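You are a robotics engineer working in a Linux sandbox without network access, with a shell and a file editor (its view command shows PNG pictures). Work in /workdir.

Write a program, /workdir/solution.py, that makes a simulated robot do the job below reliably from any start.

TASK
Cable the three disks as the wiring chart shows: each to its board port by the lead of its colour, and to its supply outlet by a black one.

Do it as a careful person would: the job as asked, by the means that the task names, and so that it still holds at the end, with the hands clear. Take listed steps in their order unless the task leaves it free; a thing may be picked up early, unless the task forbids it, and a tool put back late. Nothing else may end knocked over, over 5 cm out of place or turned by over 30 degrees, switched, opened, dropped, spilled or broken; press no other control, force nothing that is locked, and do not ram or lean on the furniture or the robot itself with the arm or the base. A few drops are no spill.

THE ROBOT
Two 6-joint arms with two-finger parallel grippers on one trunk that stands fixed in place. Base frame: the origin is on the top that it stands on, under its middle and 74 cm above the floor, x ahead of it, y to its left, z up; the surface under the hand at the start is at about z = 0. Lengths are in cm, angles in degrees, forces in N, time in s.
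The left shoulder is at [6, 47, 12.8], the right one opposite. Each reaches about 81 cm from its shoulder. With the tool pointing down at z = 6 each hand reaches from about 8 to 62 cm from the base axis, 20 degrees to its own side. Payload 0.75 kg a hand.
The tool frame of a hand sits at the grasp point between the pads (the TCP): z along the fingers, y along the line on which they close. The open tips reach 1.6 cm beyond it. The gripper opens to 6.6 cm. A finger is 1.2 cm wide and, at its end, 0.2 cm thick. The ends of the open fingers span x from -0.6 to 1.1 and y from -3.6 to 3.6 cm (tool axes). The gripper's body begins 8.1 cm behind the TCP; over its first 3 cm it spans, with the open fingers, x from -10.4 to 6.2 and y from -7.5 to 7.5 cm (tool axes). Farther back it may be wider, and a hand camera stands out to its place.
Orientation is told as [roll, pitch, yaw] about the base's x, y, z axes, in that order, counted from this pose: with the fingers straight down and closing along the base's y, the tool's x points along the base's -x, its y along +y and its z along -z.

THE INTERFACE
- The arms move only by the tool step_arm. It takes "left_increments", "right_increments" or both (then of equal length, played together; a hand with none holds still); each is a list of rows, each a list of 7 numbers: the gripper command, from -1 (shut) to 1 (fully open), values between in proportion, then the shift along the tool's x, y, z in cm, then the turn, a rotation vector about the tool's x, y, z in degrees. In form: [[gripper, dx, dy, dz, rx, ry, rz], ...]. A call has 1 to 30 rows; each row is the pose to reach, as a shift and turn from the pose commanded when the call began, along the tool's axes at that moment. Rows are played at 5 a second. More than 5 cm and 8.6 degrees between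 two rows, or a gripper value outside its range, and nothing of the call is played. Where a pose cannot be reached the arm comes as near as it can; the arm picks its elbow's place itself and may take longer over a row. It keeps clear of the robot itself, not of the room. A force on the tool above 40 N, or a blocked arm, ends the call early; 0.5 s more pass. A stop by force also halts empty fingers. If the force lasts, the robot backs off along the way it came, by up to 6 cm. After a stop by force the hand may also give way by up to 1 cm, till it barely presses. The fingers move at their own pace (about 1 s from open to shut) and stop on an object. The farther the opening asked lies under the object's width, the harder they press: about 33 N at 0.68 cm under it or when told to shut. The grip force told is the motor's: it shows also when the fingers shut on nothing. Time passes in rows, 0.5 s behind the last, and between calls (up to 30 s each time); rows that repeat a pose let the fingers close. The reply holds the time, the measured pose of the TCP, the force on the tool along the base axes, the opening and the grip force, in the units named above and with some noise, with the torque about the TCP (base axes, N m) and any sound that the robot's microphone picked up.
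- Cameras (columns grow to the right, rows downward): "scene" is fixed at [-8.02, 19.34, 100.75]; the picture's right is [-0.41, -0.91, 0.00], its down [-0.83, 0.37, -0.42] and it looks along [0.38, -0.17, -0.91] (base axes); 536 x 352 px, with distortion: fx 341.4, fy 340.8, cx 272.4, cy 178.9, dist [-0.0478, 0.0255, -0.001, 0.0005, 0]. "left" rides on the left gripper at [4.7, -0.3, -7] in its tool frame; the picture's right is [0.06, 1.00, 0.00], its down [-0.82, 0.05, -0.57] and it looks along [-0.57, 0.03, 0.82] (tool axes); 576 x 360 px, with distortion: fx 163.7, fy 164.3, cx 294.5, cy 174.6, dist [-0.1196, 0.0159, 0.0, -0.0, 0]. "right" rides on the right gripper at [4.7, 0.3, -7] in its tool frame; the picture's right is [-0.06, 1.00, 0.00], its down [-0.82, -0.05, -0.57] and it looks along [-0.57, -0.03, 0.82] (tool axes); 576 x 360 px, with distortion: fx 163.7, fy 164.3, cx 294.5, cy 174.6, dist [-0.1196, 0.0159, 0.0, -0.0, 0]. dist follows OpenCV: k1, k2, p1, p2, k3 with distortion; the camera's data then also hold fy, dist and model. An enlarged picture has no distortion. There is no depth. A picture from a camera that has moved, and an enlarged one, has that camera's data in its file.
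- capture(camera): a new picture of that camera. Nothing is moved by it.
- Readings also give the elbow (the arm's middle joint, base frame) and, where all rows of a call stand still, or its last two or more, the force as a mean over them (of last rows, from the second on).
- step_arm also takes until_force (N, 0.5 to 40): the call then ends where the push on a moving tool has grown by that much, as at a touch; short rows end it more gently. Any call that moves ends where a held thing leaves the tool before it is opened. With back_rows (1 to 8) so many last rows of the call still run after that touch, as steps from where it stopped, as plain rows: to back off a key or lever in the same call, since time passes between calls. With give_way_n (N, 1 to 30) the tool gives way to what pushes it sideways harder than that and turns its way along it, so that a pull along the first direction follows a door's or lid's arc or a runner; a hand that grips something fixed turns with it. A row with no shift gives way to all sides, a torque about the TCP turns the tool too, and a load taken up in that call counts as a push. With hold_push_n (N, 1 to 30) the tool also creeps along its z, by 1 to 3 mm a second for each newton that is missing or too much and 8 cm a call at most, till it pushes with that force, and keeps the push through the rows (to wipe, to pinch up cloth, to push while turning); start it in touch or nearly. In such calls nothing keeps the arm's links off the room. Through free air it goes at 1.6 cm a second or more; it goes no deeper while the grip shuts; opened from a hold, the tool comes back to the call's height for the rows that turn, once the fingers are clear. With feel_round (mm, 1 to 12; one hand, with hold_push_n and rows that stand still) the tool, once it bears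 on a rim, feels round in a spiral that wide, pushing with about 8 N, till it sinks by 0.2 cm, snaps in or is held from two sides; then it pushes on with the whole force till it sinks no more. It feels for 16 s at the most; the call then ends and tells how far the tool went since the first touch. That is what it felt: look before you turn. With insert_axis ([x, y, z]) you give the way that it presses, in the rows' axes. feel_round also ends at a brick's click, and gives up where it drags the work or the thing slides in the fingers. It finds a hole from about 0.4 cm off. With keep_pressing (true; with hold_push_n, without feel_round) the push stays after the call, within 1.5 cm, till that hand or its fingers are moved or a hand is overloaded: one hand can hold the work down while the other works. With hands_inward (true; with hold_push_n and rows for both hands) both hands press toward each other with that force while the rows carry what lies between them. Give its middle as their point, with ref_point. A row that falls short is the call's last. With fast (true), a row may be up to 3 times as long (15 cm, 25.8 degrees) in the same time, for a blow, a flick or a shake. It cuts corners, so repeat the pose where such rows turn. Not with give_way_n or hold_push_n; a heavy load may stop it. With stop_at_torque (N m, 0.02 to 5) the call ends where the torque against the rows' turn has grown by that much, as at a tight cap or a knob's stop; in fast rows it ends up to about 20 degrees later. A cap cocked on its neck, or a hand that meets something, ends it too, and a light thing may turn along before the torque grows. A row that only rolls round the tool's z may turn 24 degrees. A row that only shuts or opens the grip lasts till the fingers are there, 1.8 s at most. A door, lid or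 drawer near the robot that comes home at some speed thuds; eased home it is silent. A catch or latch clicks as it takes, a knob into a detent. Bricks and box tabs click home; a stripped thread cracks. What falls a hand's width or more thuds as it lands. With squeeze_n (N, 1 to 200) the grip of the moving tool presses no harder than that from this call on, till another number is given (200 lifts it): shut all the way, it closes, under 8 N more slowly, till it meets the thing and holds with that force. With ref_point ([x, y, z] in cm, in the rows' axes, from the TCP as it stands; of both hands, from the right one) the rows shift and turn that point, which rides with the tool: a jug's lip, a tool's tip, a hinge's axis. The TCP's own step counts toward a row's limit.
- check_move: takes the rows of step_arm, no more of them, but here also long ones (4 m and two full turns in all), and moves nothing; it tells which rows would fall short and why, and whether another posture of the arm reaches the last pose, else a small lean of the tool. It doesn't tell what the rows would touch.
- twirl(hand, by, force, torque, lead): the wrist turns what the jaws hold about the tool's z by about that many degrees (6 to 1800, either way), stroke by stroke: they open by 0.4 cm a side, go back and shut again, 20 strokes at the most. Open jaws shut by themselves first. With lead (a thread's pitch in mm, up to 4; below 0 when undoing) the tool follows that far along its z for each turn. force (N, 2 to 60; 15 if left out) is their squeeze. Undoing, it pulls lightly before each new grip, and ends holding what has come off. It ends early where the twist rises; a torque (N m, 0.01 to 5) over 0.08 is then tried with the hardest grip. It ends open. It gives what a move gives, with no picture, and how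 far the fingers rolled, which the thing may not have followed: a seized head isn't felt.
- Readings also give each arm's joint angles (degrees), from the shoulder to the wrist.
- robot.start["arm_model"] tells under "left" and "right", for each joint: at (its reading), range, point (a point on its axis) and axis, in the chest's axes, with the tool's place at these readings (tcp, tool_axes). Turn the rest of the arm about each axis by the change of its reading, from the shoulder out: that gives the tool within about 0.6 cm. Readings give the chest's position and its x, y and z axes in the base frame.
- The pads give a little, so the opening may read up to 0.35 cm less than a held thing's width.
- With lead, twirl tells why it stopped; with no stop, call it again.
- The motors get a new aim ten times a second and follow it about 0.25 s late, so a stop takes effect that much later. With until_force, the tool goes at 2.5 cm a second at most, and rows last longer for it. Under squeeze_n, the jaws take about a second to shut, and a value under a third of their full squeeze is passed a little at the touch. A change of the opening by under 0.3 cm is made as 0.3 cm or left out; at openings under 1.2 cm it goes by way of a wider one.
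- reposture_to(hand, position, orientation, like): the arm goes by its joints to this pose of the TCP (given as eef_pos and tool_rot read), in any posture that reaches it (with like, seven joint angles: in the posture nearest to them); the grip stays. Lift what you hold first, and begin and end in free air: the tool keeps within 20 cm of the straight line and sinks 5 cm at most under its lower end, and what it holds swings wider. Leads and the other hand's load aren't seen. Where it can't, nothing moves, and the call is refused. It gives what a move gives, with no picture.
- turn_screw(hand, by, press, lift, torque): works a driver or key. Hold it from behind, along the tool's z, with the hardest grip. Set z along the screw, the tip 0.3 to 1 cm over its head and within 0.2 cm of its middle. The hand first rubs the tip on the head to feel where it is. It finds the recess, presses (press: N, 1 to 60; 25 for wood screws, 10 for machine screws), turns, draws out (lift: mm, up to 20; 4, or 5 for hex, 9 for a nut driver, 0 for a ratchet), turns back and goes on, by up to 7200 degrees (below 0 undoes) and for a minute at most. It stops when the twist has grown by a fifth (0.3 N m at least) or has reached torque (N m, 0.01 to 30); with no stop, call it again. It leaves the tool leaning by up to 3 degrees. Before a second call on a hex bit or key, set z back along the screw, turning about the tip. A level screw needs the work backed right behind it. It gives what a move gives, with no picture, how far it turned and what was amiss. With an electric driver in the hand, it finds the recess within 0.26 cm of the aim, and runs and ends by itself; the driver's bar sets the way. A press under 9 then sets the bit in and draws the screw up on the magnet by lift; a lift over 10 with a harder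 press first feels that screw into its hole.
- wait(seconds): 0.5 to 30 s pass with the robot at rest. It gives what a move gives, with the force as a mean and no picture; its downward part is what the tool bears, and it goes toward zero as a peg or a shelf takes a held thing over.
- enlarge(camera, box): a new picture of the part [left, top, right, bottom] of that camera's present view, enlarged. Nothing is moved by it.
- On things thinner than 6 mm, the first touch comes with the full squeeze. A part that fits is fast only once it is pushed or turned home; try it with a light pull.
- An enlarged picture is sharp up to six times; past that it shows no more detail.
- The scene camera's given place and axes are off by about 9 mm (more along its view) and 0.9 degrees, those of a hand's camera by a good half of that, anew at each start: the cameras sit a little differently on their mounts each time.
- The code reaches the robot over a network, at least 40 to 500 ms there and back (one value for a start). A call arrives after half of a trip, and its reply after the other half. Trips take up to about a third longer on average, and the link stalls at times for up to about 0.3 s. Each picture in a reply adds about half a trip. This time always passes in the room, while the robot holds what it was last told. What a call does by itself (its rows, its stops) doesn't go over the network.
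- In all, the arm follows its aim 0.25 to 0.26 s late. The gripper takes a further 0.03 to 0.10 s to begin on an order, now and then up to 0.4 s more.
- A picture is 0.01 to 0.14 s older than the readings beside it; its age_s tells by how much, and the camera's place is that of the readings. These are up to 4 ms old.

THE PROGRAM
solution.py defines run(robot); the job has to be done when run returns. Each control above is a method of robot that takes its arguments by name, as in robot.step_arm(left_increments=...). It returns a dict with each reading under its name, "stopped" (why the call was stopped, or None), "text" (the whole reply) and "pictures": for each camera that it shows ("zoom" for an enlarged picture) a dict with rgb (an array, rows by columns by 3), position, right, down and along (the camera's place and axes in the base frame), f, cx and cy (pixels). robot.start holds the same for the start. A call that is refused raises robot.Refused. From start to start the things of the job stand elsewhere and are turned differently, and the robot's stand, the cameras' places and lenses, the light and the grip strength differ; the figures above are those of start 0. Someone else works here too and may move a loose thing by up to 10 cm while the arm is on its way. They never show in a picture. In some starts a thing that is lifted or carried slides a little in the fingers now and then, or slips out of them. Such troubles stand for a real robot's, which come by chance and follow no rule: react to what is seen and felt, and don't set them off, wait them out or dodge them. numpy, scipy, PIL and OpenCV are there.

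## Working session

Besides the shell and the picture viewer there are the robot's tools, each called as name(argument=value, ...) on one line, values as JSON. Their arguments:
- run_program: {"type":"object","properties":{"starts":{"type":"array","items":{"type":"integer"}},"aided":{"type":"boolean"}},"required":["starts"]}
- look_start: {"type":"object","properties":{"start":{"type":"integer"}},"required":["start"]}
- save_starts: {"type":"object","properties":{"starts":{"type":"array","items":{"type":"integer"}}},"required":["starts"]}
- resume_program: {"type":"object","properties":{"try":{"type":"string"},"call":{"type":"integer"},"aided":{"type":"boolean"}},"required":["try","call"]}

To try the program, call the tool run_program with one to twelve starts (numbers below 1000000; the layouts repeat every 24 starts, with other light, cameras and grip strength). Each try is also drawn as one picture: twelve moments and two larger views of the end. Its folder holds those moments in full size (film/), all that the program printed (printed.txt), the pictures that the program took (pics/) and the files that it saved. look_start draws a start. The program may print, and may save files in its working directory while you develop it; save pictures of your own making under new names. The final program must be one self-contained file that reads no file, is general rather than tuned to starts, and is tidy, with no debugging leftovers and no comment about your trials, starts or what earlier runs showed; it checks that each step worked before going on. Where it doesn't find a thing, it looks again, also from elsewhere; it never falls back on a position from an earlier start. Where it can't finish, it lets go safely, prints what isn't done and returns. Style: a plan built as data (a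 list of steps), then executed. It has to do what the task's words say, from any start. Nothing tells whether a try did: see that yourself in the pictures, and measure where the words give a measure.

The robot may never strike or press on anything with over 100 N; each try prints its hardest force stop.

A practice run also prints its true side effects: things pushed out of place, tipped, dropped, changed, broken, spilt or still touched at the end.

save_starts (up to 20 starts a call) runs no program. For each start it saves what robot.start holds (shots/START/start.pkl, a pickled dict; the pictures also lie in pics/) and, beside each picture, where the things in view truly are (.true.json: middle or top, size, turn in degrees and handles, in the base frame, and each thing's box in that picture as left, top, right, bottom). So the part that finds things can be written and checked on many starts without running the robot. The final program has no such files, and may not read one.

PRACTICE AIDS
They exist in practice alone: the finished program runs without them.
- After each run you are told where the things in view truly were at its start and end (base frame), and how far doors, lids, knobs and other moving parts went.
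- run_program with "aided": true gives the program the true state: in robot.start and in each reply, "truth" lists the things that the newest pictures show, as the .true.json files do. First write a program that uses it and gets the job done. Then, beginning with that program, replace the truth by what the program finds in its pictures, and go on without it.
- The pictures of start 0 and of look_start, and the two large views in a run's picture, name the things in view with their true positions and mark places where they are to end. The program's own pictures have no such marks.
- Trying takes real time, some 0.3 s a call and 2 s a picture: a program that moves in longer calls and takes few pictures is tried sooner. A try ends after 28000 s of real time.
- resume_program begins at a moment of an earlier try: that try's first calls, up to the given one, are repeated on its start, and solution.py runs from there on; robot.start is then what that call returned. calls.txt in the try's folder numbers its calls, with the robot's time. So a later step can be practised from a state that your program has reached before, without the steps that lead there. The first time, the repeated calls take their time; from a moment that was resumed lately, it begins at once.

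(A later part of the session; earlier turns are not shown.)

```bash
cd /workdir && cat src/b_picture.py src/c_tray.py dev.py mont.py lib0.py
```

```text
# ---------------------------------------------------------------- pictures and edge models

class Picture:
    """An undistorted picture. camera is the pose of the axes right, down and along."""

    def __init__(self, data, camera):
        self.rgb, self.camera = data["rgb"], camera
        self.f, self.centre = data["f"], np.array([data["cx"], data["cy"]])
        self.size = np.array(self.rgb.shape[1::-1])
        self.root = np.sqrt(self.rgb.astype(np.float32))
        self.soft = cv2.GaussianBlur(self.root, (0, 0), 0.8)
        self.covered = np.zeros(self.rgb.shape[:2], np.uint8)

    def pixels(self, local):
        """Where points given in the camera's axes show."""
        return local[..., :2] / np.maximum(local[..., 2:], 1e-3) * self.f + self.centre

    def project(self, points):
        return self.pixels(apply(inverse(self.camera), points))

    def rays(self, pixels):
        xy = (np.asarray(pixels, float) - self.centre) / self.f
        return np.concatenate([xy, np.ones_like(xy[..., :1])], -1) @ self.camera[:3, :3].T

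    def on_level(self, pixels, z):
        rays, eye = self.rays(pixels), self.camera[:3, 3]
        return eye + rays * (z - eye[2]) / np.minimum(rays[..., 2:], -1e-6)

    def shows(self, pixels, border=3):
        inside = ((pixels > border) & (pixels < self.size - 1 - border)).all(-1)
        u, v = np.moveaxis(np.clip(pixels, 0, self.size - 1).astype(int), -1, 0)
        return inside & (self.covered[v, u] == 0)

    def flat(self, image, plane, size, step):
        """The image as it lies on the xy plane of a pose, with that pose's origin in the middle."""
        x, y = ((np.arange(n) - (n - 1) / 2) * step for n in size)
        grid = np.stack(np.broadcast_arrays(x[None], y[:, None], 0.0), -1)
        pixels = self.project(apply(plane, grid))
        return sample(image, pixels), self.shows(pixels, 0)


def sample(image, pixels):
    u = np.clip(pixels, -1, 2000).astype(np.float32)
    return cv2.remap(image, u[..., 0], u[..., 1], cv2.INTER_LINEAR,
                     borderMode=cv2.BORDER_REPLICATE)


def box_edges(box):
    x, y, z = box[:2], box[2:4], box[4:]
    return ([((x[0], b, c), (x[1], b, c)) for b in y for c in z]
            + [((a, y[0], c), (a, y[1], c)) for a in x for c in z]
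            + [((a, b, z[0]), (a, b, z[1])) for a in x for b in y])


def outline(corners):
    return list(zip(corners, corners[1:] + corners[:1]))


def hidden_by(boxes, eye, points, shrink=0.03):
    """Which points lie behind one of the boxes (x0, x1, y0, y1, z0, z1), seen from eye."""
    boxes = np.asarray(boxes, float).reshape(-1, 6)
    d = (points - eye)[:, None]
    d = np.where(np.abs(d) < 1e-9, 1e-9, d)
    t0, t1 = (boxes[:, 0::2] + shrink - eye) / d, (boxes[:, 1::2] - shrink - eye) / d
    enter, leave = np.minimum(t0, t1).max(2), np.maximum(t0, t1).min(2)
    return ((enter < leave) & (enter < 1) & (leave > 0)).any(1)


class Shape:
    """Straight edges and the boxes that hide them. An edge may name a point on its brighter side."""

    def __init__(self):
        self.edges, self.bright, self.boxes = [], [], []

    def add(self, edges, bright=None):
        self.edges += edges
        self.bright += [(math.nan,) * 3 if bright is None else bright] * len(edges)

    def add_label(self, corners):
        self.add(outline(corners), tuple(np.mean(corners, 0)))

    def add_box(self, box):
        self.boxes.append(box)
        self.add(box_edges(box))

    def marks(self, picture, place, spacing=7):
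        """Points along the edges that show with the shape at place (camera's axes): each one's
        position in the shape, pixel, normal, whether that points to the brighter side, and edge."""
        edges = np.array(self.edges, float)
        ends = apply(place, edges)
        lengths = np.linalg.norm(ends[:, 1] - ends[:, 0], axis=1)
        depth = np.maximum(ends[..., 2].mean(1), 3.0)
        counts = np.clip(lengths * picture.f / depth / spacing, 2, 40).astype(int)
        index = np.repeat(np.arange(len(edges)), counts)
        t = np.concatenate([(np.arange(n) + 1) / (n + 1) for n in counts])[:, None]
        along = (edges[:, 1] - edges[:, 0])[index]
        points = edges[index, 0] + t * along
        local = apply(place, points)
        pixels = picture.pixels(local)
        tangent = picture.pixels(apply(place, points + 0.001 * along)) - pixels
        stretch = np.linalg.norm(tangent, axis=1) + 1e-12
        normals = tangent[:, ::-1] * (-1, 1) / stretch[:, None]
        keep = (local[:, 2] > 1.5) & picture.shows(pixels) & (stretch * 1000 > counts[index])
        keep[keep] = ~hidden_by(self.boxes, inverse(place)[:3, 3], points[keep])
        bright = np.array(self.bright, float)[index]
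        known = ~np.isnan(bright[:, 0])
        inward = picture.pixels(apply(place, points + 0.01 * np.nan_to_num(bright - points))) - pixels
        normals[(inward * normals).sum(1) < 0] *= -1
        return points[keep], pixels[keep], normals[keep], known[keep], index[keep]


def steps_across(picture, pixels, normals, known, reach):
    """The strength of the picture's step at offsets along each normal."""
    offsets = np.arange(-reach - 1, reach + 1.01, 0.5)
    line = pixels[:, None] + offsets[:, None] * normals[:, None]
    along = (normals[:, ::-1] * (-1, 1))[:, None]
    profile = sum(sample(picture.soft, line + k * along) for k in (-2, 0, 2)) / 3
    slope = profile[:, 2:] - profile[:, :-2]
    strength = np.where(known[:, None], slope.sum(2) / 1.73, np.linalg.norm(slope, axis=2))
    return offsets[1:-1], strength


def nearest_steps(offsets, strength, reach):
    """Offset and strength of the best step in each row, preferring near ones."""
    inner = strength[:, 1:-1]
    peaks = np.where((inner >= strength[:, 2:]) & (inner > strength[:, :-2]), inner, 0)
    best = (peaks * np.exp(-0.85 * (offsets[1:-1] / reach) ** 2)).argmax(1)
    rows = np.arange(len(best))
    a, b, c = (strength[rows, best + k] for k in range(3))
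    fine = np.clip(0.25 * (a - c) / np.minimum(a - 2 * b + c, -1e-6), -0.5, 0.5)
    return offsets[best + 1] + fine, peaks[rows, best]


def fit_shape(shape, views, guess, spread, reaches, weak=0.3):
    """Fit a shape's pose to its edges in views, a list of (picture, pose of its camera).

    spread holds the expected errors of the guess along and about the shape's axes. Returns the
    pose and the share of edge points that lie on a step."""
    T, share = guess, 0.0
    stiffness = np.diag(1 / np.square(spread))
    for reach in reaches:
        found = []
        for picture, camera in views:
            points, pixels, normals, known, _ = shape.marks(picture, inverse(camera) @ T)
            if len(points):
                offset, strength = nearest_steps(*steps_across(picture, pixels, normals, known, reach), reach)
                weight = np.clip(strength - weak, 0, 1) * np.where(known, 1.0, 0.5)
                found.append((picture, inverse(camera), points, pixels + offset[:, None] * normals, normals, weight))
        if not found:
            return guess, 0.0
        scale = max(0.3 * reach, 0.7)
        for _ in range(4):
            H, g, hits = stiffness.copy(), stiffness @ difference(T, guess), []
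            for picture, view, points, seen, normals, weight in found:
                place = view @ T
                local = apply(place, points)
                error = ((seen - picture.pixels(local)) * normals).sum(1)
                slope = np.c_[normals, -(normals * local[:, :2]).sum(1) / local[:, 2]]
                slope = slope * (picture.f / local[:, 2:]) @ place[:3, :3]
                J = np.c_[slope, np.cross(points, slope)]
                w = weight / (1 + (error / scale) ** 2) / (2.5 * scale) ** 2
                H += J.T @ (J * w[:, None])
                g += J.T @ (w * error)
                hits.append((np.abs(error) < 1.0) & (weight > 0))
            T = T @ motion(np.linalg.solve(H, g))
        share = float(np.concatenate(hits).mean())
    return T, share


def best_slide(shape, picture, place, reach):
    """The slide of the shape's image, in pixels, that lays its edges best on the picture's."""
    _, pixels, normals, known, _ = shape.marks(picture, place, 10)
    if not len(pixels):
        return np.zeros(2), 0.0
    step = max(1, round(reach / 16))
    grey = cv2.GaussianBlur(picture.root.mean(2), (0, 0), 0.5 + 0.6 * step)
    slopes = np.dstack([cv2.Sobel(grey, cv2.CV_32F, *order) for order in ((1, 0), (0, 1))]) * step / 4
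    k = np.arange(-reach, reach + 1, step, dtype=float)
    slides = np.stack(np.meshgrid(k, k), -1).reshape(-1, 2)
    across = np.einsum("psk,pk->ps", sample(slopes, pixels[:, None] + slides), normals)
    score = np.where(known[:, None], np.clip(across, -2, 2), np.minimum(np.abs(across), 1)).mean(0)
    return slides[score.argmax()], float(score.max())


# ---------------------------------------------------------------- the tray

# Tray frame: origin on the table under the row of board ports, x toward the disks, y to the left.
PLATE = (-11.0, 11.8, -16.4, 16.4, 0.0, 1.2)
BOARD = (-10.42, 3.58, 0.7, 15.7, 1.95, 2.11)
SUPPLY = (-10.35, -0.45, -15.6, -2.2, 1.2, 7.5)
HEAT_SINK = (-9.4, -5.8, 9.2, 13.05, 2.11, 3.5)
PORT_Y = (12.7, 8.2, 3.7)
OUTLET_Y = (-4.5, -9.0, -13.5)
DISK_Y = (10.5, 0.0, -10.5)
DISK_X, DISK_TOP = 9.0, 11.45


def level_rectangle(x0, x1, y0, y1, z):
    return [(x0, y0, z), (x0, y1, z), (x1, y1, z), (x1, y0, z)]


def tray_shape():
    shape = Shape()
    for box in (PLATE, BOARD, SUPPLY):
        shape.add_box(box)
    shape.boxes.append(HEAT_SINK)
    for y in PORT_Y:
        shape.add_label(level_rectangle(-3.5, -1.3, y - 1.1, y + 1.1, BOARD[5]))
        shape.add_box((-0.42, 0.42, y - 0.9, y + 0.9, BOARD[5], 2.91))
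    for y in OUTLET_Y:
        shape.add_label(level_rectangle(-5.4, -3.4, y - 1.0, y + 1.0, SUPPLY[5]))
        shape.boxes.append((-2.7, -1.5, y - 0.9, y + 0.9, SUPPLY[5], 8.3))
    for y in DISK_Y:
        shape.add_label([(8.39, y - 3, 3.5), (8.39, y + 3, 3.5), (8.39, y + 3, 11.04), (8.39, y - 3, 11.04)])
        shape.add_box((8.4, 9.6, y - 3.5, y + 3.5, 3.05, DISK_TOP))
        shape.add_box((8.1, 9.9, y - 3.8, y + 3.8, PLATE[5], 3.05))
        shape.add_box((8.58, 9.42, y + 0.92, y + 2.72, DISK_TOP, 12.22))
        shape.boxes.append((8.58, 9.42, y - 2.7, y - 0.05, DISK_TOP, 12.22))
    return shape


TRAY = tray_shape()


def tray_features(picture):
    """Brightness and greenness, each of about unit contrast."""
    red, green, blue = np.moveaxis(picture.soft, 2, 0)
    return np.dstack([picture.soft.mean(2) / 6, (green - np.maximum(red, blue * 0.95)) / 2.0])


def top_template(box, labels, green, step):
    """How the top of the board or the supply looks from above, and the labels' places in it."""
    middle = np.array([box[0] + box[1], box[2] + box[3]]) / 2
    x, y = (middle[k] + np.arange(-n, n + 1) * step for k, n in enumerate(
        (round((box[1] - box[0] + 1.6) / 2 / step), round((box[3] - box[2] + 1.6) / 2 / step))))
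    x, y = np.meshgrid(x, y)
    inside = (x > box[0]) & (x < box[1]) & (y > box[2]) & (y < box[3])
    template = np.dstack([np.where(inside, 0.0, 0.5), np.where(inside, green, 0.0)])
    for lx, ly in labels:
        template[(np.abs(x - lx) < 1.05) & (np.abs(y - ly) < 1.05)] = (1.2, 0.0)
    return template.astype(np.float32), middle


def find_tray(picture):
    """The tray's pose from a picture that shows the board and the supply, and the fit's share."""
    step, size, middle = 0.25, (240, 360), np.array([32.0, 0.0])
    parts = [(BOARD, [(-2.4, y) for y in PORT_Y], 1.0), (SUPPLY, [(-4.4, y) for y in OUTLET_Y], 0.0)]
    templates = [top_template(*part, step) for part in parts]
    features, best = tray_features(picture), (-1.0,)
    for yaw in np.arange(-45, 46, 3) * DEG:
        maps = []
        for (box, _, _), (template, offset) in zip(parts, templates):
            plane = pose((*middle, box[5]), rot_z(yaw)) @ pose((*offset, 0))
            flat, _ = picture.flat(features, plane, np.add(size, template.shape[1::-1]) - 1, step)
            flat += np.random.default_rng(0).normal(0, 0.03, flat.shape).astype(np.float32)
            maps.append(cv2.matchTemplate(flat, template, cv2.TM_CCOEFF_NORMED))
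        total = maps[0] + cv2.dilate(maps[1], np.ones((13, 13), np.uint8))
        row, column = np.unravel_index(total.argmax(), total.shape)
        if total[row, column] > best[0]:
            near = np.full_like(total, -1)
            window = np.s_[max(row - 6, 0):row + 7, max(column - 6, 0):column + 7]
            near[window] = maps[1][window]
            cells = [(column, row), np.unravel_index(near.argmax(), near.shape)[::-1]]
            best = (total[row, column], [pose((*middle, 0), rot_z(yaw)) @ pose(
                (*((np.array(cell) - (np.array(size) - 1) / 2) * step), 0)) for cell in cells])
    points = [[(*label, box[5]) for label in labels] for box, labels, _ in parts]
    seen = picture.project(np.concatenate([apply(T, p) for T, p in zip(best[1], points)]))
    points, guess = np.concatenate(points), best[1][0]
    spread = np.array([2, 2, 1.5, 3 * DEG, 3 * DEG, 4 * DEG])
    d = least_squares(lambda d: np.r_[(picture.project(apply(guess @ motion(d), points)) - seen).ravel() / 2,
                                      d / spread], np.zeros(6)).x
    return fit_shape(TRAY, [(picture, picture.camera)], guess @ motion(d), spread, (7, 6, 5, 4, 3, 2, 2))


import glob,pickle,json,sys,time
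exec(''.join(open(f).read() for f in sorted(glob.glob('/workdir/src/[a-y]_*.py'))))
from mont import mont
np.set_printoptions(precision=2,suppress=True,linewidth=200)
def campose(c): return pose(c['position'],Rotation.from_matrix(np.array([c['right'],c['down'],c['along']]).T).as_matrix())
def readpose(o,side): return pose(o[side+'_eef_pos'],Rotation.from_euler('xyz',o[side+'_tool_rot'],degrees=True).as_matrix()@np.diag([-1.,1,-1]))
def loadpic(f):
    c=json.load(open(f[:-4]+'.json')); c['rgb']=cv2.imread(f)[...,::-1].copy(); return Picture(c,campose(c))
def overlay(pic,items,k=1.0,gamma=0.6):
    im=cv2.resize(((pic.rgb[...,::-1]/255.)**gamma*255).astype(np.uint8),None,fx=k,fy=k,interpolation=cv2.INTER_CUBIC)
    for j,(shape,place) in enumerate(items):
        for u,v in ((shape.marks(pic,place,3)[1]+0.5)*k-0.5).round().astype(int): im[v,u]=[(255,0,255),(255,255,0),(0,255,0)][j%3]
    return im
import sys,cv2,numpy as np
def mont(files,out='v/a.png',cols=3,scale=1.0,label=True):
    ims=[cv2.imread(f) if isinstance(f,str) else f for f in files]
    ims=[cv2.resize(i,None,fx=scale,fy=scale,interpolation=cv2.INTER_CUBIC if scale>1 else cv2.INTER_AREA) for i in ims]
    H=max(i.shape[0] for i in ims); W=max(i.shape[1] for i in ims)
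    rows=(len(ims)+cols-1)//cols
    M=np.zeros((rows*H,cols*W,3),np.uint8)
    for k,i in enumerate(ims):
        M[k//cols*H:k//cols*H+i.shape[0],k%cols*W:k%cols*W+i.shape[1]]=i
        if label and isinstance(files[k],str): cv2.putText(M,files[k].split('/')[-1][:-4],(k%cols*W+3,k//cols*H+14),0,0.45,(255,0,255),1)
    cv2.imwrite(out,M)
if __name__=='__main__':
    mont(sys.argv[3:],cols=int(sys.argv[1]),scale=float(sys.argv[2]))
import numpy as np, cv2, pickle, math
from scipy.spatial.transform import Rotation as Rot
R0 = np.diag([-1.,1.,-1.])
def rpy2R(rpy): return Rot.from_euler('xyz', rpy, degrees=True).as_matrix() @ R0
def unit(v): v=np.asarray(v,float); return v/np.linalg.norm(v)
def frame(z,y):
    z=unit(z); y=unit(np.asarray(y,float)-z*np.dot(y,z)); return np.column_stack([np.cross(y,z),y,z])
class Arm:
    def __init__(s,robot,side):
        s.r=robot; s.side=side; s.take(robot.start); s.p=s.mp.copy(); s.R=s.mR.copy(); s.g=1.0
    def take(s,o):
        s.o=o; s.mp=np.array(o[s.side+'_eef_pos']); s.mR=rpy2R(o[s.side+'_tool_rot'])
        s.F=np.array(o[s.side+'_contact_force']); s.w=o[s.side+'_gripper_width']
    def go(s,p=None,R=None,g=None,step=3.0,deg=8.0,hold=0,**kw):
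        p=s.p if p is None else np.array(p,float); R=s.R if R is None else R; g=s.g if g is None else g
        rv=Rot.from_matrix(s.R.T@R).as_rotvec(); p0,R0_=s.p.copy(),s.R.copy()
        n=max(1,math.ceil(np.linalg.norm(p-p0)/step),math.ceil(np.degrees(np.linalg.norm(rv))/deg))
        poses=[(p0+(p-p0)*k/n,R0_@Rot.from_rotvec(rv*k/n).as_matrix()) for k in range(1,n+1)]
        poses+=[poses[-1]]*hold
        for i in range(0,len(poses),30):
            ch=poses[i:i+30]
            rows=[[g,*map(float,s.R.T@(q-s.p)),*map(float,Rot.from_matrix(s.R.T@Q).as_rotvec(degrees=True))] for q,Q in ch]
            o=s.r.step_arm(**{s.side+'_increments':rows},**kw); s.take(o); s.p,s.R=ch[-1]; s.g=g
            if o['stopped']: print('STOP',o['stopped']); s.p,s.R=s.mp.copy(),s.mR.copy(); break
        print(s.side,'cmd',s.p.round(2),'err',(s.mp-s.p).round(2),'rot',Rot.from_matrix(s.mR@s.R.T).as_rotvec(degrees=True).round(1),'F',s.F,'w',s.w,'t',o['t'],'J',o[s.side+'_joint angles'])
        return o
def proj(c,P):
    P=np.atleast_2d(P)-c['position']; z=P@c['along']; x=P@c['right']/z; y=P@c['down']/z
    if c.get('dist') is not None:
        k=c['dist']; r2=x*x+y*y; f=1+k[0]*r2+k[1]*r2*r2+k[4]*r2**3; x,y=x*f,y*f
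    return np.column_stack([c['f']*x+c['cx'],c.get('fy',c['f'])*y+c['cy']])
# ---- kinematics
def Rx(a): c,s=math.cos(a),math.sin(a); return np.array([[1,0,0],[0,c,-s],[0,s,c]])
def Ry(a): c,s=math.cos(a),math.sin(a); return np.array([[c,0,s],[0,1,0],[-s,0,c]])
def Rz(a): c,s=math.cos(a),math.sin(a); return np.array([[c,-s,0],[s,c,0],[0,0,1]])
L1,L2,L3,OFF=30.594,30.0,20.0,math.atan2(6,30)
LO=np.radians([-175,-104,2,-175,-105,-175]); HI=np.radians([175,70,178,175,126,175])
SG={'left':-1,'right':1}
def shoulder(side): return np.array([6,-47.0*SG[side],12.8])
def fk(side,q):
    s=SG[side]; A=Rz(s*q[0]); e=shoulder(side)+A@Ry(q[1]+OFF)@[0,0,L1]; B=A@Ry(q[1]+q[2]); w=e+B[:,2]*L2
    R=B@Rz(s*q[3])@Ry(q[4])@Rz(s*q[5]); return w+R[:,2]*L3,R
def ik(side,p,R):
    s=SG[side]; d=p-R[:,2]*L3-shoulder(side); r=np.linalg.norm(d)
    c=(r*r-L1*L1-L2*L2)/(2*L1*L2)
    if abs(c)>1: return []
    b=math.acos(c); q0=math.atan2(d[1],d[0]); q1=math.atan2(math.hypot(d[0],d[1]),d[2])-math.atan2(L2*math.sin(b),L1+L2*math.cos(b))-OFF; q2=b+OFF
    M=(Rz(q0)@Ry(q1+q2)).T@R; out=[]
    for sg in (1,-1):
        q=np.array([s*q0,q1,q2,s*math.atan2(sg*M[1,2],sg*M[0,2]),sg*math.acos(np.clip(M[2,2],-1,1)),s*math.atan2(sg*M[2,1],-sg*M[2,0])])
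        if np.all(q>=LO) and np.all(q<=HI): out.append(q)
    return out
def joints(o,side): j=o[side+'_joint angles']; return np.radians([j[0],j[1],*j[3:]])
def goj(s,p,R,g=None,flip=False,hold=0):
    g=s.g if g is None else g
    q0=min(ik(s.side,s.p,s.R) or [joints(s.o,s.side)],key=lambda q:np.abs(q-joints(s.o,s.side)).sum())
    c=ik(s.side,np.array(p,float),R); assert c,'no ik'
    q1=min(c,key=lambda q:np.abs(q-q0).sum())
    n=2
    while True:
        poses=[fk(s.side,q0+(q1-q0)*k/n) for k in range(n+1)]
        if all(np.linalg.norm(a[0]-b[0])<3 and Rot.from_matrix(a[1].T@b[1]).magnitude()<0.14 for a,b in zip(poses,poses[1:])) and np.abs(q1-q0).max()/n<0.17: break
        n+=1
    poses=poses[1:]+[poses[-1]]*hold
    for i in range(0,len(poses),30):
        ch=poses[i:i+30]
        rows=[[g,*map(float,s.R.T@(q-s.p)),*map(float,Rot.from_matrix(s.R.T@Q).as_rotvec(degrees=True))] for q,Q in ch]
        o=s.r.step_arm(**{s.side+'_increments':rows}); s.take(o); s.p,s.R=ch[-1]; s.g=g
        if o['stopped']: print('STOP',o['stopped']); s.p,s.R=s.mp.copy(),s.mR.copy(); break
    print(s.side,'cmdj',s.p.round(2),'err',(s.mp-s.p).round(2),'rot',Rot.from_matrix(s.mR@s.R.T).as_rotvec(degrees=True).round(1),'F',s.F,'w',s.w,'t',o['t'],'J',o[s.side+'_joint angles'],np.degrees(q1).round())
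    return o
Arm.goj=goj
def lookR(along,right):
    """tool rotation whose camera looks along `along` with picture-right near `right`"""
    return frame(along,right)@Ry(math.radians(35))
def look(a,cam,target,right=(0,1,0),up=20):
    R=lookR(np.array(target,float)-cam,right)@Ry(math.radians(-up)); return a.goj(np.array(cam,float)-R@[4.7,0,-7],R,hold=1)
def zoom(robot,a,P,size):
    c=dict(robot.start['pictures'][a.side]); c['position']=a.mp+a.mR@[4.7,0.38*SG[a.side],-7]
    R0_=rpy2R(robot.start[a.side+'_tool_rot'])
    for k in ('right','down','along'): c[k]=a.mR@R0_.T@c[k]
    u,v=proj(c,P)[0]; w=size/2; h=w*360/576; u=np.clip(u,w,576-w); v=np.clip(v,h,360-h)
    return robot.enlarge(camera=a.side,box=[float(u-w),float(v-h),float(u+w),float(v+h)])
def look(a,cam,target,right=None,up=30):
    if right is None:
        d=np.array(cam,float)-shoulder(a.side); right=[-d[1],d[0],0]
    R=lookR(np.array(target,float)-cam,right)@Ry(math.radians(-up)); return a.goj(np.array(cam,float)-R@[4.7,0,-7],R,hold=1)
def G(w): return w/3.3-1
def truth(o,key):
    for t in o.get('truth',[]):
        if key in t['name']: print('   ',*[v for k,v in t.items() if k in ('name','centre','yaw','tilt','corners')])
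def pickR(yaw,al,var=1):
    a=-np.array([math.cos(math.radians(yaw)),math.sin(math.radians(yaw)),0]); al=math.radians(al); up=np.array([0,0,1.])
    z=math.cos(al)*a-math.sin(al)*up; x=var*(math.sin(al)*a+math.cos(al)*up)
    return np.column_stack([x,np.cross(z,x),z]),a
def servo(A,p,R=None,n=2,**kw):
    for i in range(n): A.go(A.p+(np.array(p)-A.mp),hold=1,**kw)
```

View /workdir/start0/pics/000_scene.png

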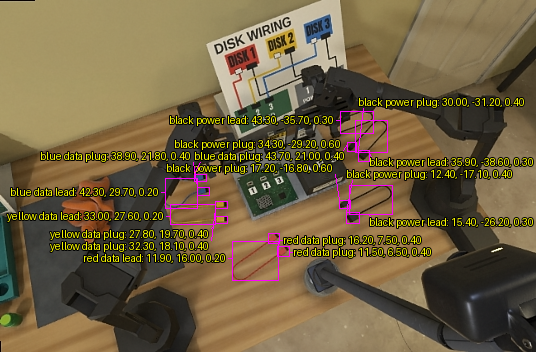

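```bash
cd /workdir && ls runs runs/* | head -120; cat shots/0/pics/000_scene.true.json 2>/dev/null | python3 -c "
import json,sys
d=json.load(sys.stdin)
for t in (d if isinstance(d,list) else d.get('things',d)): print(t)
"; ls shots/0 shots/0/pics
```

```text
runs:
002_start1
004_start0
005_start0
006_start0
007_start0
008_start0
009_start0
011_start0
012_start0
012_start2
012_start7
013_start3
014_start3

runs/002_start1:
pics

runs/004_start0:
calls.txt
film
film.png
pics
printed.txt
solution.py

runs/005_start0:
calls.txt
film
film.png
pics
printed.txt
solution.py

runs/006_start0:
calls.txt
film
film.png
pics
printed.txt
solution.py

runs/007_start0:
calls.txt
film
film.png
pics
printed.txt
solution.py

runs/008_start0:
calls.txt
film
film.png
pics
printed.txt
solution.py

runs/009_start0:
calls.txt
film
film.png
pics
printed.txt
solution.py

runs/011_start0:
calls.txt
film
film.png
pics
printed.txt
solution.py

runs/012_start0:
cal.pkl
calls.txt
film
film.png
pics
printed.txt
solution.py

runs/012_start2:
cal.pkl
calls.txt
film
film.png
pics
printed.txt
solution.py

runs/012_start7:
cal.pkl
calls.txt
film
film.png
pics
printed.txt
solution.py

runs/013_start3:
calls.txt
film
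film.png
pics
printed.txt
solution.py

runs/014_start3:
calls.txt
film
film.png
fr.pkl
pics
printed.txt
solution.py
{'name': 'red data lead', 'centre': [11.9, 16.0, 0.2], 'corners': [[11.1, 8.3, 0.4], [15.8, 9.3, 0.4], [12.2, 22.2, 0.2], [9.0, 21.5, 0.2]], 'top_z': 0.5, 'box': [232, 241, 278, 280]}
{'name': 'red data plug', 'centre': [11.5, 6.5, 0.4], 'size': [0.8, 1.6, 3.0], 'yaw': 102.0, 'tilt': 90, 'foot_top_z': [0.0, 0.9], 'box': [277, 246, 289, 256]}
{'name': 'red data plug', 'centre': [16.2, 7.5, 0.4], 'size': [0.8, 1.6, 3.0], 'yaw': 102.0, 'tilt': 90, 'foot_top_z': [0.0, 0.9], 'box': [268, 233, 279, 243]}
{'name': 'black power lead', 'centre': [15.4, -26.2, 0.3], 'corners': [[14.1, -32.3, 0.2], [17.4, -32.1, 0.2], [17.3, -18.6, 0.6], [12.5, -18.9, 0.4]], 'top_z': 0.6, 'box': [349, 185, 392, 214]}
{'name': 'black power plug', 'centre': [12.4, -17.1, 0.4], 'size': [0.8, 2.5, 3.0], 'yaw': -86.0, 'tilt': 90, 'foot_top_z': [0.0, 0.9], 'box': [346, 212, 359, 223]}
{'name': 'black power plug', 'centre': [17.2, -16.8, 0.6], 'size': [1.1, 1.6, 3.0], 'yaw': -86.0, 'tilt': 90, 'foot_top_z': [0.0, 1.1], 'box': [339, 200, 350, 208]}
{'name': 'yellow data lead', 'centre': [33.0, 27.6, 0.2], 'corners': [[32.9, 19.8, 0.4], [36.6, 32.8, 0.2], [33.5, 33.8, 0.2], [28.4, 21.4, 0.4]], 'top_z': 0.5, 'box': [170, 204, 215, 224]}
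{'name': 'yellow data plug', 'centre': [27.8, 19.7, 0.4], 'size': [0.8, 1.6, 3.0], 'yaw': 71.0, 'tilt': 90, 'foot_top_z': [0.0, 0.9], 'box': [215, 216, 227, 223]}
{'name': 'yellow data plug', 'centre': [32.3, 18.1, 0.4], 'size': [0.8, 1.6, 3.0], 'yaw': 71.0, 'tilt': 90, 'foot_top_z': [0.0, 0.9], 'box': [215, 201, 227, 208]}
{'name': 'black power lead', 'centre': [35.9, -38.6, 0.3], 'corners': [[36.9, -44.8, 0.2], [39.9, -43.4, 0.2], [35.1, -30.8, 0.6], [30.7, -32.8, 0.4]], 'top_z': 0.6, 'box': [355, 120, 387, 152]}
{'name': 'black power plug', 'centre': [30.0, -31.2, 0.4], 'size': [0.8, 2.5, 3.0], 'yaw': -66.0, 'tilt': 90, 'foot_top_z': [0.0, 0.9], 'box': [358, 150, 369, 161]}
{'name': 'black power plug', 'centre': [34.3, -29.2, 0.6], 'size': [1.1, 1.6, 3.0], 'yaw': -66.0, 'tilt': 90, 'foot_top_z': [0.0, 1.1], 'box': [347, 142, 356, 151]}
{'name': 'blue data lead', 'centre': [42.3, 29.7, 0.2], 'corners': [[43.9, 22.8, 0.4], [46.9, 32.7, 0.2], [38.7, 33.4, 0.2], [39.2, 23.5, 0.4]], 'top_z': 0.5, 'box': [165, 178, 197, 208]}
{'name': 'blue data plug', 'centre': [38.9, 21.8, 0.4], 'size': [0.8, 1.6, 3.0], 'yaw': 96.0, 'tilt': 90, 'foot_top_z': [0.0, 0.9], 'box': [197, 187, 209, 195]}
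{'name': 'blue data plug', 'centre': [43.7, 21.0, 0.4], 'size': [0.8, 1.6, 3.0], 'yaw': 71.0, 'tilt': 90, 'foot_top_z': [0.0, 0.9], 'box': [194, 174, 206, 181]}
{'name': 'black power lead', 'centre': [43.3, -35.7, 0.3], 'corners': [[41.7, -41.7, 0.2], [45.0, -41.7, 0.2], [45.7, -28.3, 0.6], [40.9, -28.3, 0.4]], 'top_z': 0.6, 'box': [340, 111, 373, 133]}
shots/0:
pics
start.pkl

shots/0/pics:
000_left.json
000_left.png
000_left.true.json
000_right.json
000_right.png
000_right.true.json
000_scene.json
000_scene.png
000_scene.true.json
```

```bash
cd /workdir && ls runs/006_start0/pics runs/009_start0/pics runs/011_start0/pics runs/012_start0/pics | grep png | tr '\n' ' '; cat runs/009_start0/solution.py | tail -40; cat runs/009_start0/printed.txt | head -60
```

```text
000_left.png 000_right.png 000_scene.png 002_left.png 003_zoom.png 006_zoom.png 008_zoom.png 011_zoom.png 015_zoom.png 016_zoom.png 000_left.png 000_right.png 000_scene.png 003_zoom.png 004_zoom.png 005_zoom.png 006_zoom.png 008_zoom.png 009_zoom.png 010_zoom.png 011_zoom.png 012_zoom.png 014_zoom.png 015_zoom.png 017_zoom.png 018_zoom.png 019_zoom.png 022_zoom.png 023_zoom.png 024_zoom.png 025_zoom.png 026_zoom.png 030_zoom.png 031_zoom.png 032_zoom.png 033_zoom.png 035_zoom.png 000_left.png 000_right.png 000_scene.png 007_zoom.png 008_zoom.png 011_zoom.png 012_zoom.png 014_zoom.png 018_zoom.png 000_left.png 000_right.png 000_scene.png 003_zoom.png 006_zoom.png 009_zoom.png 012_zoom.png 014_zoom.png 017_zoom.png 020_zoom.png 022_zoom.png 025_zoom.png 027_zoom.png 030_zoom.png 032_zoom.png 035_zoom.png 037_zoom.png 040_zoom.png 042_zoom.png 045_zoom.png 048_zoom.png 051_zoom.png 053_zoom.png 056_zoom.png 058_zoom.png 062_zoom.png 065_zoom.png 067_zoom.png 070_zoom.png 072_zoom.png 075_zoom.png 077_zoom.png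 080_zoom.png 082_zoom.png 085_zoom.png 087_zoom.png 090_zoom.png 092_zoom.png 094_zoom.png 097_zoom.png 100_zoom.png 102_zoom.png 104_zoom.png 107_zoom.png 109_zoom.png 111_zoom.png 114_zoom.png Arm.goj=goj
def lookR(along,right):
    """tool rotation whose camera looks along `along` with picture-right near `right`"""
    return frame(along,right)@Ry(math.radians(35))
def look(a,cam,target,right=(0,1,0),up=20):
    R=lookR(np.array(target,float)-cam,right)@Ry(math.radians(-up)); return a.goj(np.array(cam,float)-R@[4.7,0,-7],R,hold=1)
def zoom(robot,a,P,size):
    c=dict(robot.start['pictures'][a.side]); c['position']=a.mp+a.mR@[4.7,0.38*SG[a.side],-7]
    R0_=rpy2R(robot.start[a.side+'_tool_rot'])
    for k in ('right','down','along'): c[k]=a.mR@R0_.T@c[k]
    u,v=proj(c,P)[0]; w=size/2; h=w*360/576; u=np.clip(u,w,576-w); v=np.clip(v,h,360-h)
    return robot.enlarge(camera=a.side,box=[float(u-w),float(v-h),float(u+w),float(v+h)])
def look(a,cam,target,right=None,up=30):
    if right is None:
        d=np.array(cam,float)-shoulder(a.side); right=[-d[1],d[0],0]
    R=lookR(np.array(target,float)-cam,right)@Ry(math.radians(-up)); return a.goj(np.array(cam,float)-R@[4.7,0,-7],R,hold=1)
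def G(w): return w/3.3-1
def truth(o,key):
    for t in o.get('truth',[]):
        if key in t['name']: print('   ',*[v for k,v in t.items() if k in ('name','centre','yaw','tilt','corners')])
def pickR(yaw,al,var=1):
    a=-np.array([math.cos(math.radians(yaw)),math.sin(math.radians(yaw)),0]); al=math.radians(al); up=np.array([0,0,1.])
    z=math.cos(al)*a-math.sin(al)*up; x=var*(math.sin(al)*a+math.cos(al)*up)
    return np.column_stack([x,np.cross(z,x),z]),a
def servo(A,p,R=None,n=2,**kw):
    for i in range(n): A.go(A.p+(np.array(p)-A.mp),hold=1,**kw)
def run(robot):
    L,R=Arm(robot,'left'),Arm(robot,'right')
    def shots(A,pts,size=170):
        robot.enlarge(camera=A.side,box=[0,0,576,360])
        for P in pts: zoom(robot,A,P,size)
    pts=[[30,4,1],[29,-12,6],[42,5,9],[42,-10,9]]
    L.goj([25,30,25],L.R)
    look(R,[30,-6,32],[33,-4,0],right=[0,1,0],up=30); shots(R,pts+[[30,19,0],[32,-30,0],[14,7,0],[15,-17,0]])
    look(R,[12,-8,24],[35,-4,4],right=[0,1,0],up=28); shots(R,pts)
    look(R,[30,-28,24],[35,-4,4],up=28,right=[-1,0.2,0]); shots(R,pts)
    R.goj([25,-30,25],rpy2R([0,0,0]))
    look(L,[30,22,24],[35,-2,4],up=28,right=[1,0.2,0]); shots(L,pts)
    look(L,[38,4,30],[38,0,4],up=30,right=[0,1,0]); shots(L,pts)
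    look(L,[16,10,16],[38,0,5],up=25,right=[0.3,1,0]); shots(L,pts)
left cmdj [25. 30. 25.] err [-0.02 -0.4  -0.  ] rot [ 0.1  0.4 -0. ] F [ 5.4 -6.7  7. ] w 6.6 t 1.7 J [42.4, -18.5, 0.0, 104.9, 0.1, 94.5, 42.3] [ 42. -19. 106.  -0.  94.  42.]
right cmdj [34.74 -5.54 25.04] err [ 0.13 -0.1   0.33] rot [ 0.2 -0.5 -0.1] F [-13.8 -19.8 -13.4] w 6.6 t 3.5 J [54.5, 32.2, 0.0, 37.7, 1.6, 106.6, 54.7] [ 55.  32.  38.   2. 106.  55.]
right cmdj [20.13 -7.02 21.98] err [-0.02  0.29 -0.69] rot [-0.9 -0.1 -0.3] F [-0.1 15.6  2.2] w 6.6 t 9.7 J [88.7, 5.2, 0.0, 96.6, -43.5, 73.9, 95.8] [ 89.   4.  97. -43.  74.  96.]
right cmdj [ 31.66 -19.93  22.2 ] err [ 0.21  0.13 -0.27] rot [0.3 0.6 0. ] F [8.5 7.  1.1] w 6.6 t 17.2 J [30.4, -15.5, 0.0, 119.0, -138.7, -52.0, 113.1] [  31.  -16.  119. -140.  -52.  114.]
right cmdj [ 25. -30.  25.] err [ 0.24 -0.12 -0.44] rot [-0.2  0.2 -0.5] F [ 0.9  0.1 -7.8] w 6.6 t 25.3 J [41.3, -19.2, 0.0, 106.4, 0.0, 93.1, 41.8] [ 42. -20. 106.   0.  94.  42.]
left cmdj [31.66 13.93 22.2 ] err [-0.13  0.06  0.64] rot [-0.5 -0.4  0. ] F [ 0.7 -1.1  6.6] w 6.6 t 29.1 J [40.6, -10.4, 0.0, 112.5, 36.0, 46.1, -56.0] [ 41. -10. 113.  36.  46. -56.]
Traceback (most recent call last):
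  File "solution.py", line 110, in run
    look(L,[38,4,30],[38,0,4],up=30,right=[0,1,0]); shots(L,pts)
    ~~~~^^^^^^^^^^^^^^^^^^^^^^^^^^^^^^^^^^^^^^^^^^
  File "solution.py", line 87, in look
    R=lookR(np.array(target,float)-cam,right)@Ry(math.radians(-up)); return a.goj(np.array(cam,float)-R@[4.7,0,-7],R,hold=1)
                                                                            ~~~~~^^^^^^^^^^^^^^^^^^^^^^^^^^^^^^^^^^^^^^^^^^^
  File "solution.py", line 57, in goj
    c=ik(s.side,np.array(p,float),R); assert c,'no ik'
                                             ^
AssertionError: no ik
```

```bash
cd /workdir && P=runs/009_start0/pics; python3 mont.py 3 1 $P/003_zoom.png $P/004_zoom.png $P/005_zoom.png $P/006_zoom.png $P/009_zoom.png $P/010_zoom.png $P/011_zoom.png $P/012_zoom.png $P/014_zoom.png $P/015_zoom.png $P/017_zoom.png $P/018_zoom.png && cp v/a.png v/b.png; P=runs/006_start0/pics; Q=runs/011_start0/pics; python3 mont.py 3 1 $P/003_zoom.png $P/006_zoom.png $P/008_zoom.png $P/011_zoom.png $P/015_zoom.png $P/016_zoom.png $Q/007_zoom.png $Q/008_zoom.png $Q/011_zoom.png $Q/012_zoom.png $Q/014_zoom.png $Q/018_zoom.png
```

```text
(no output)
```

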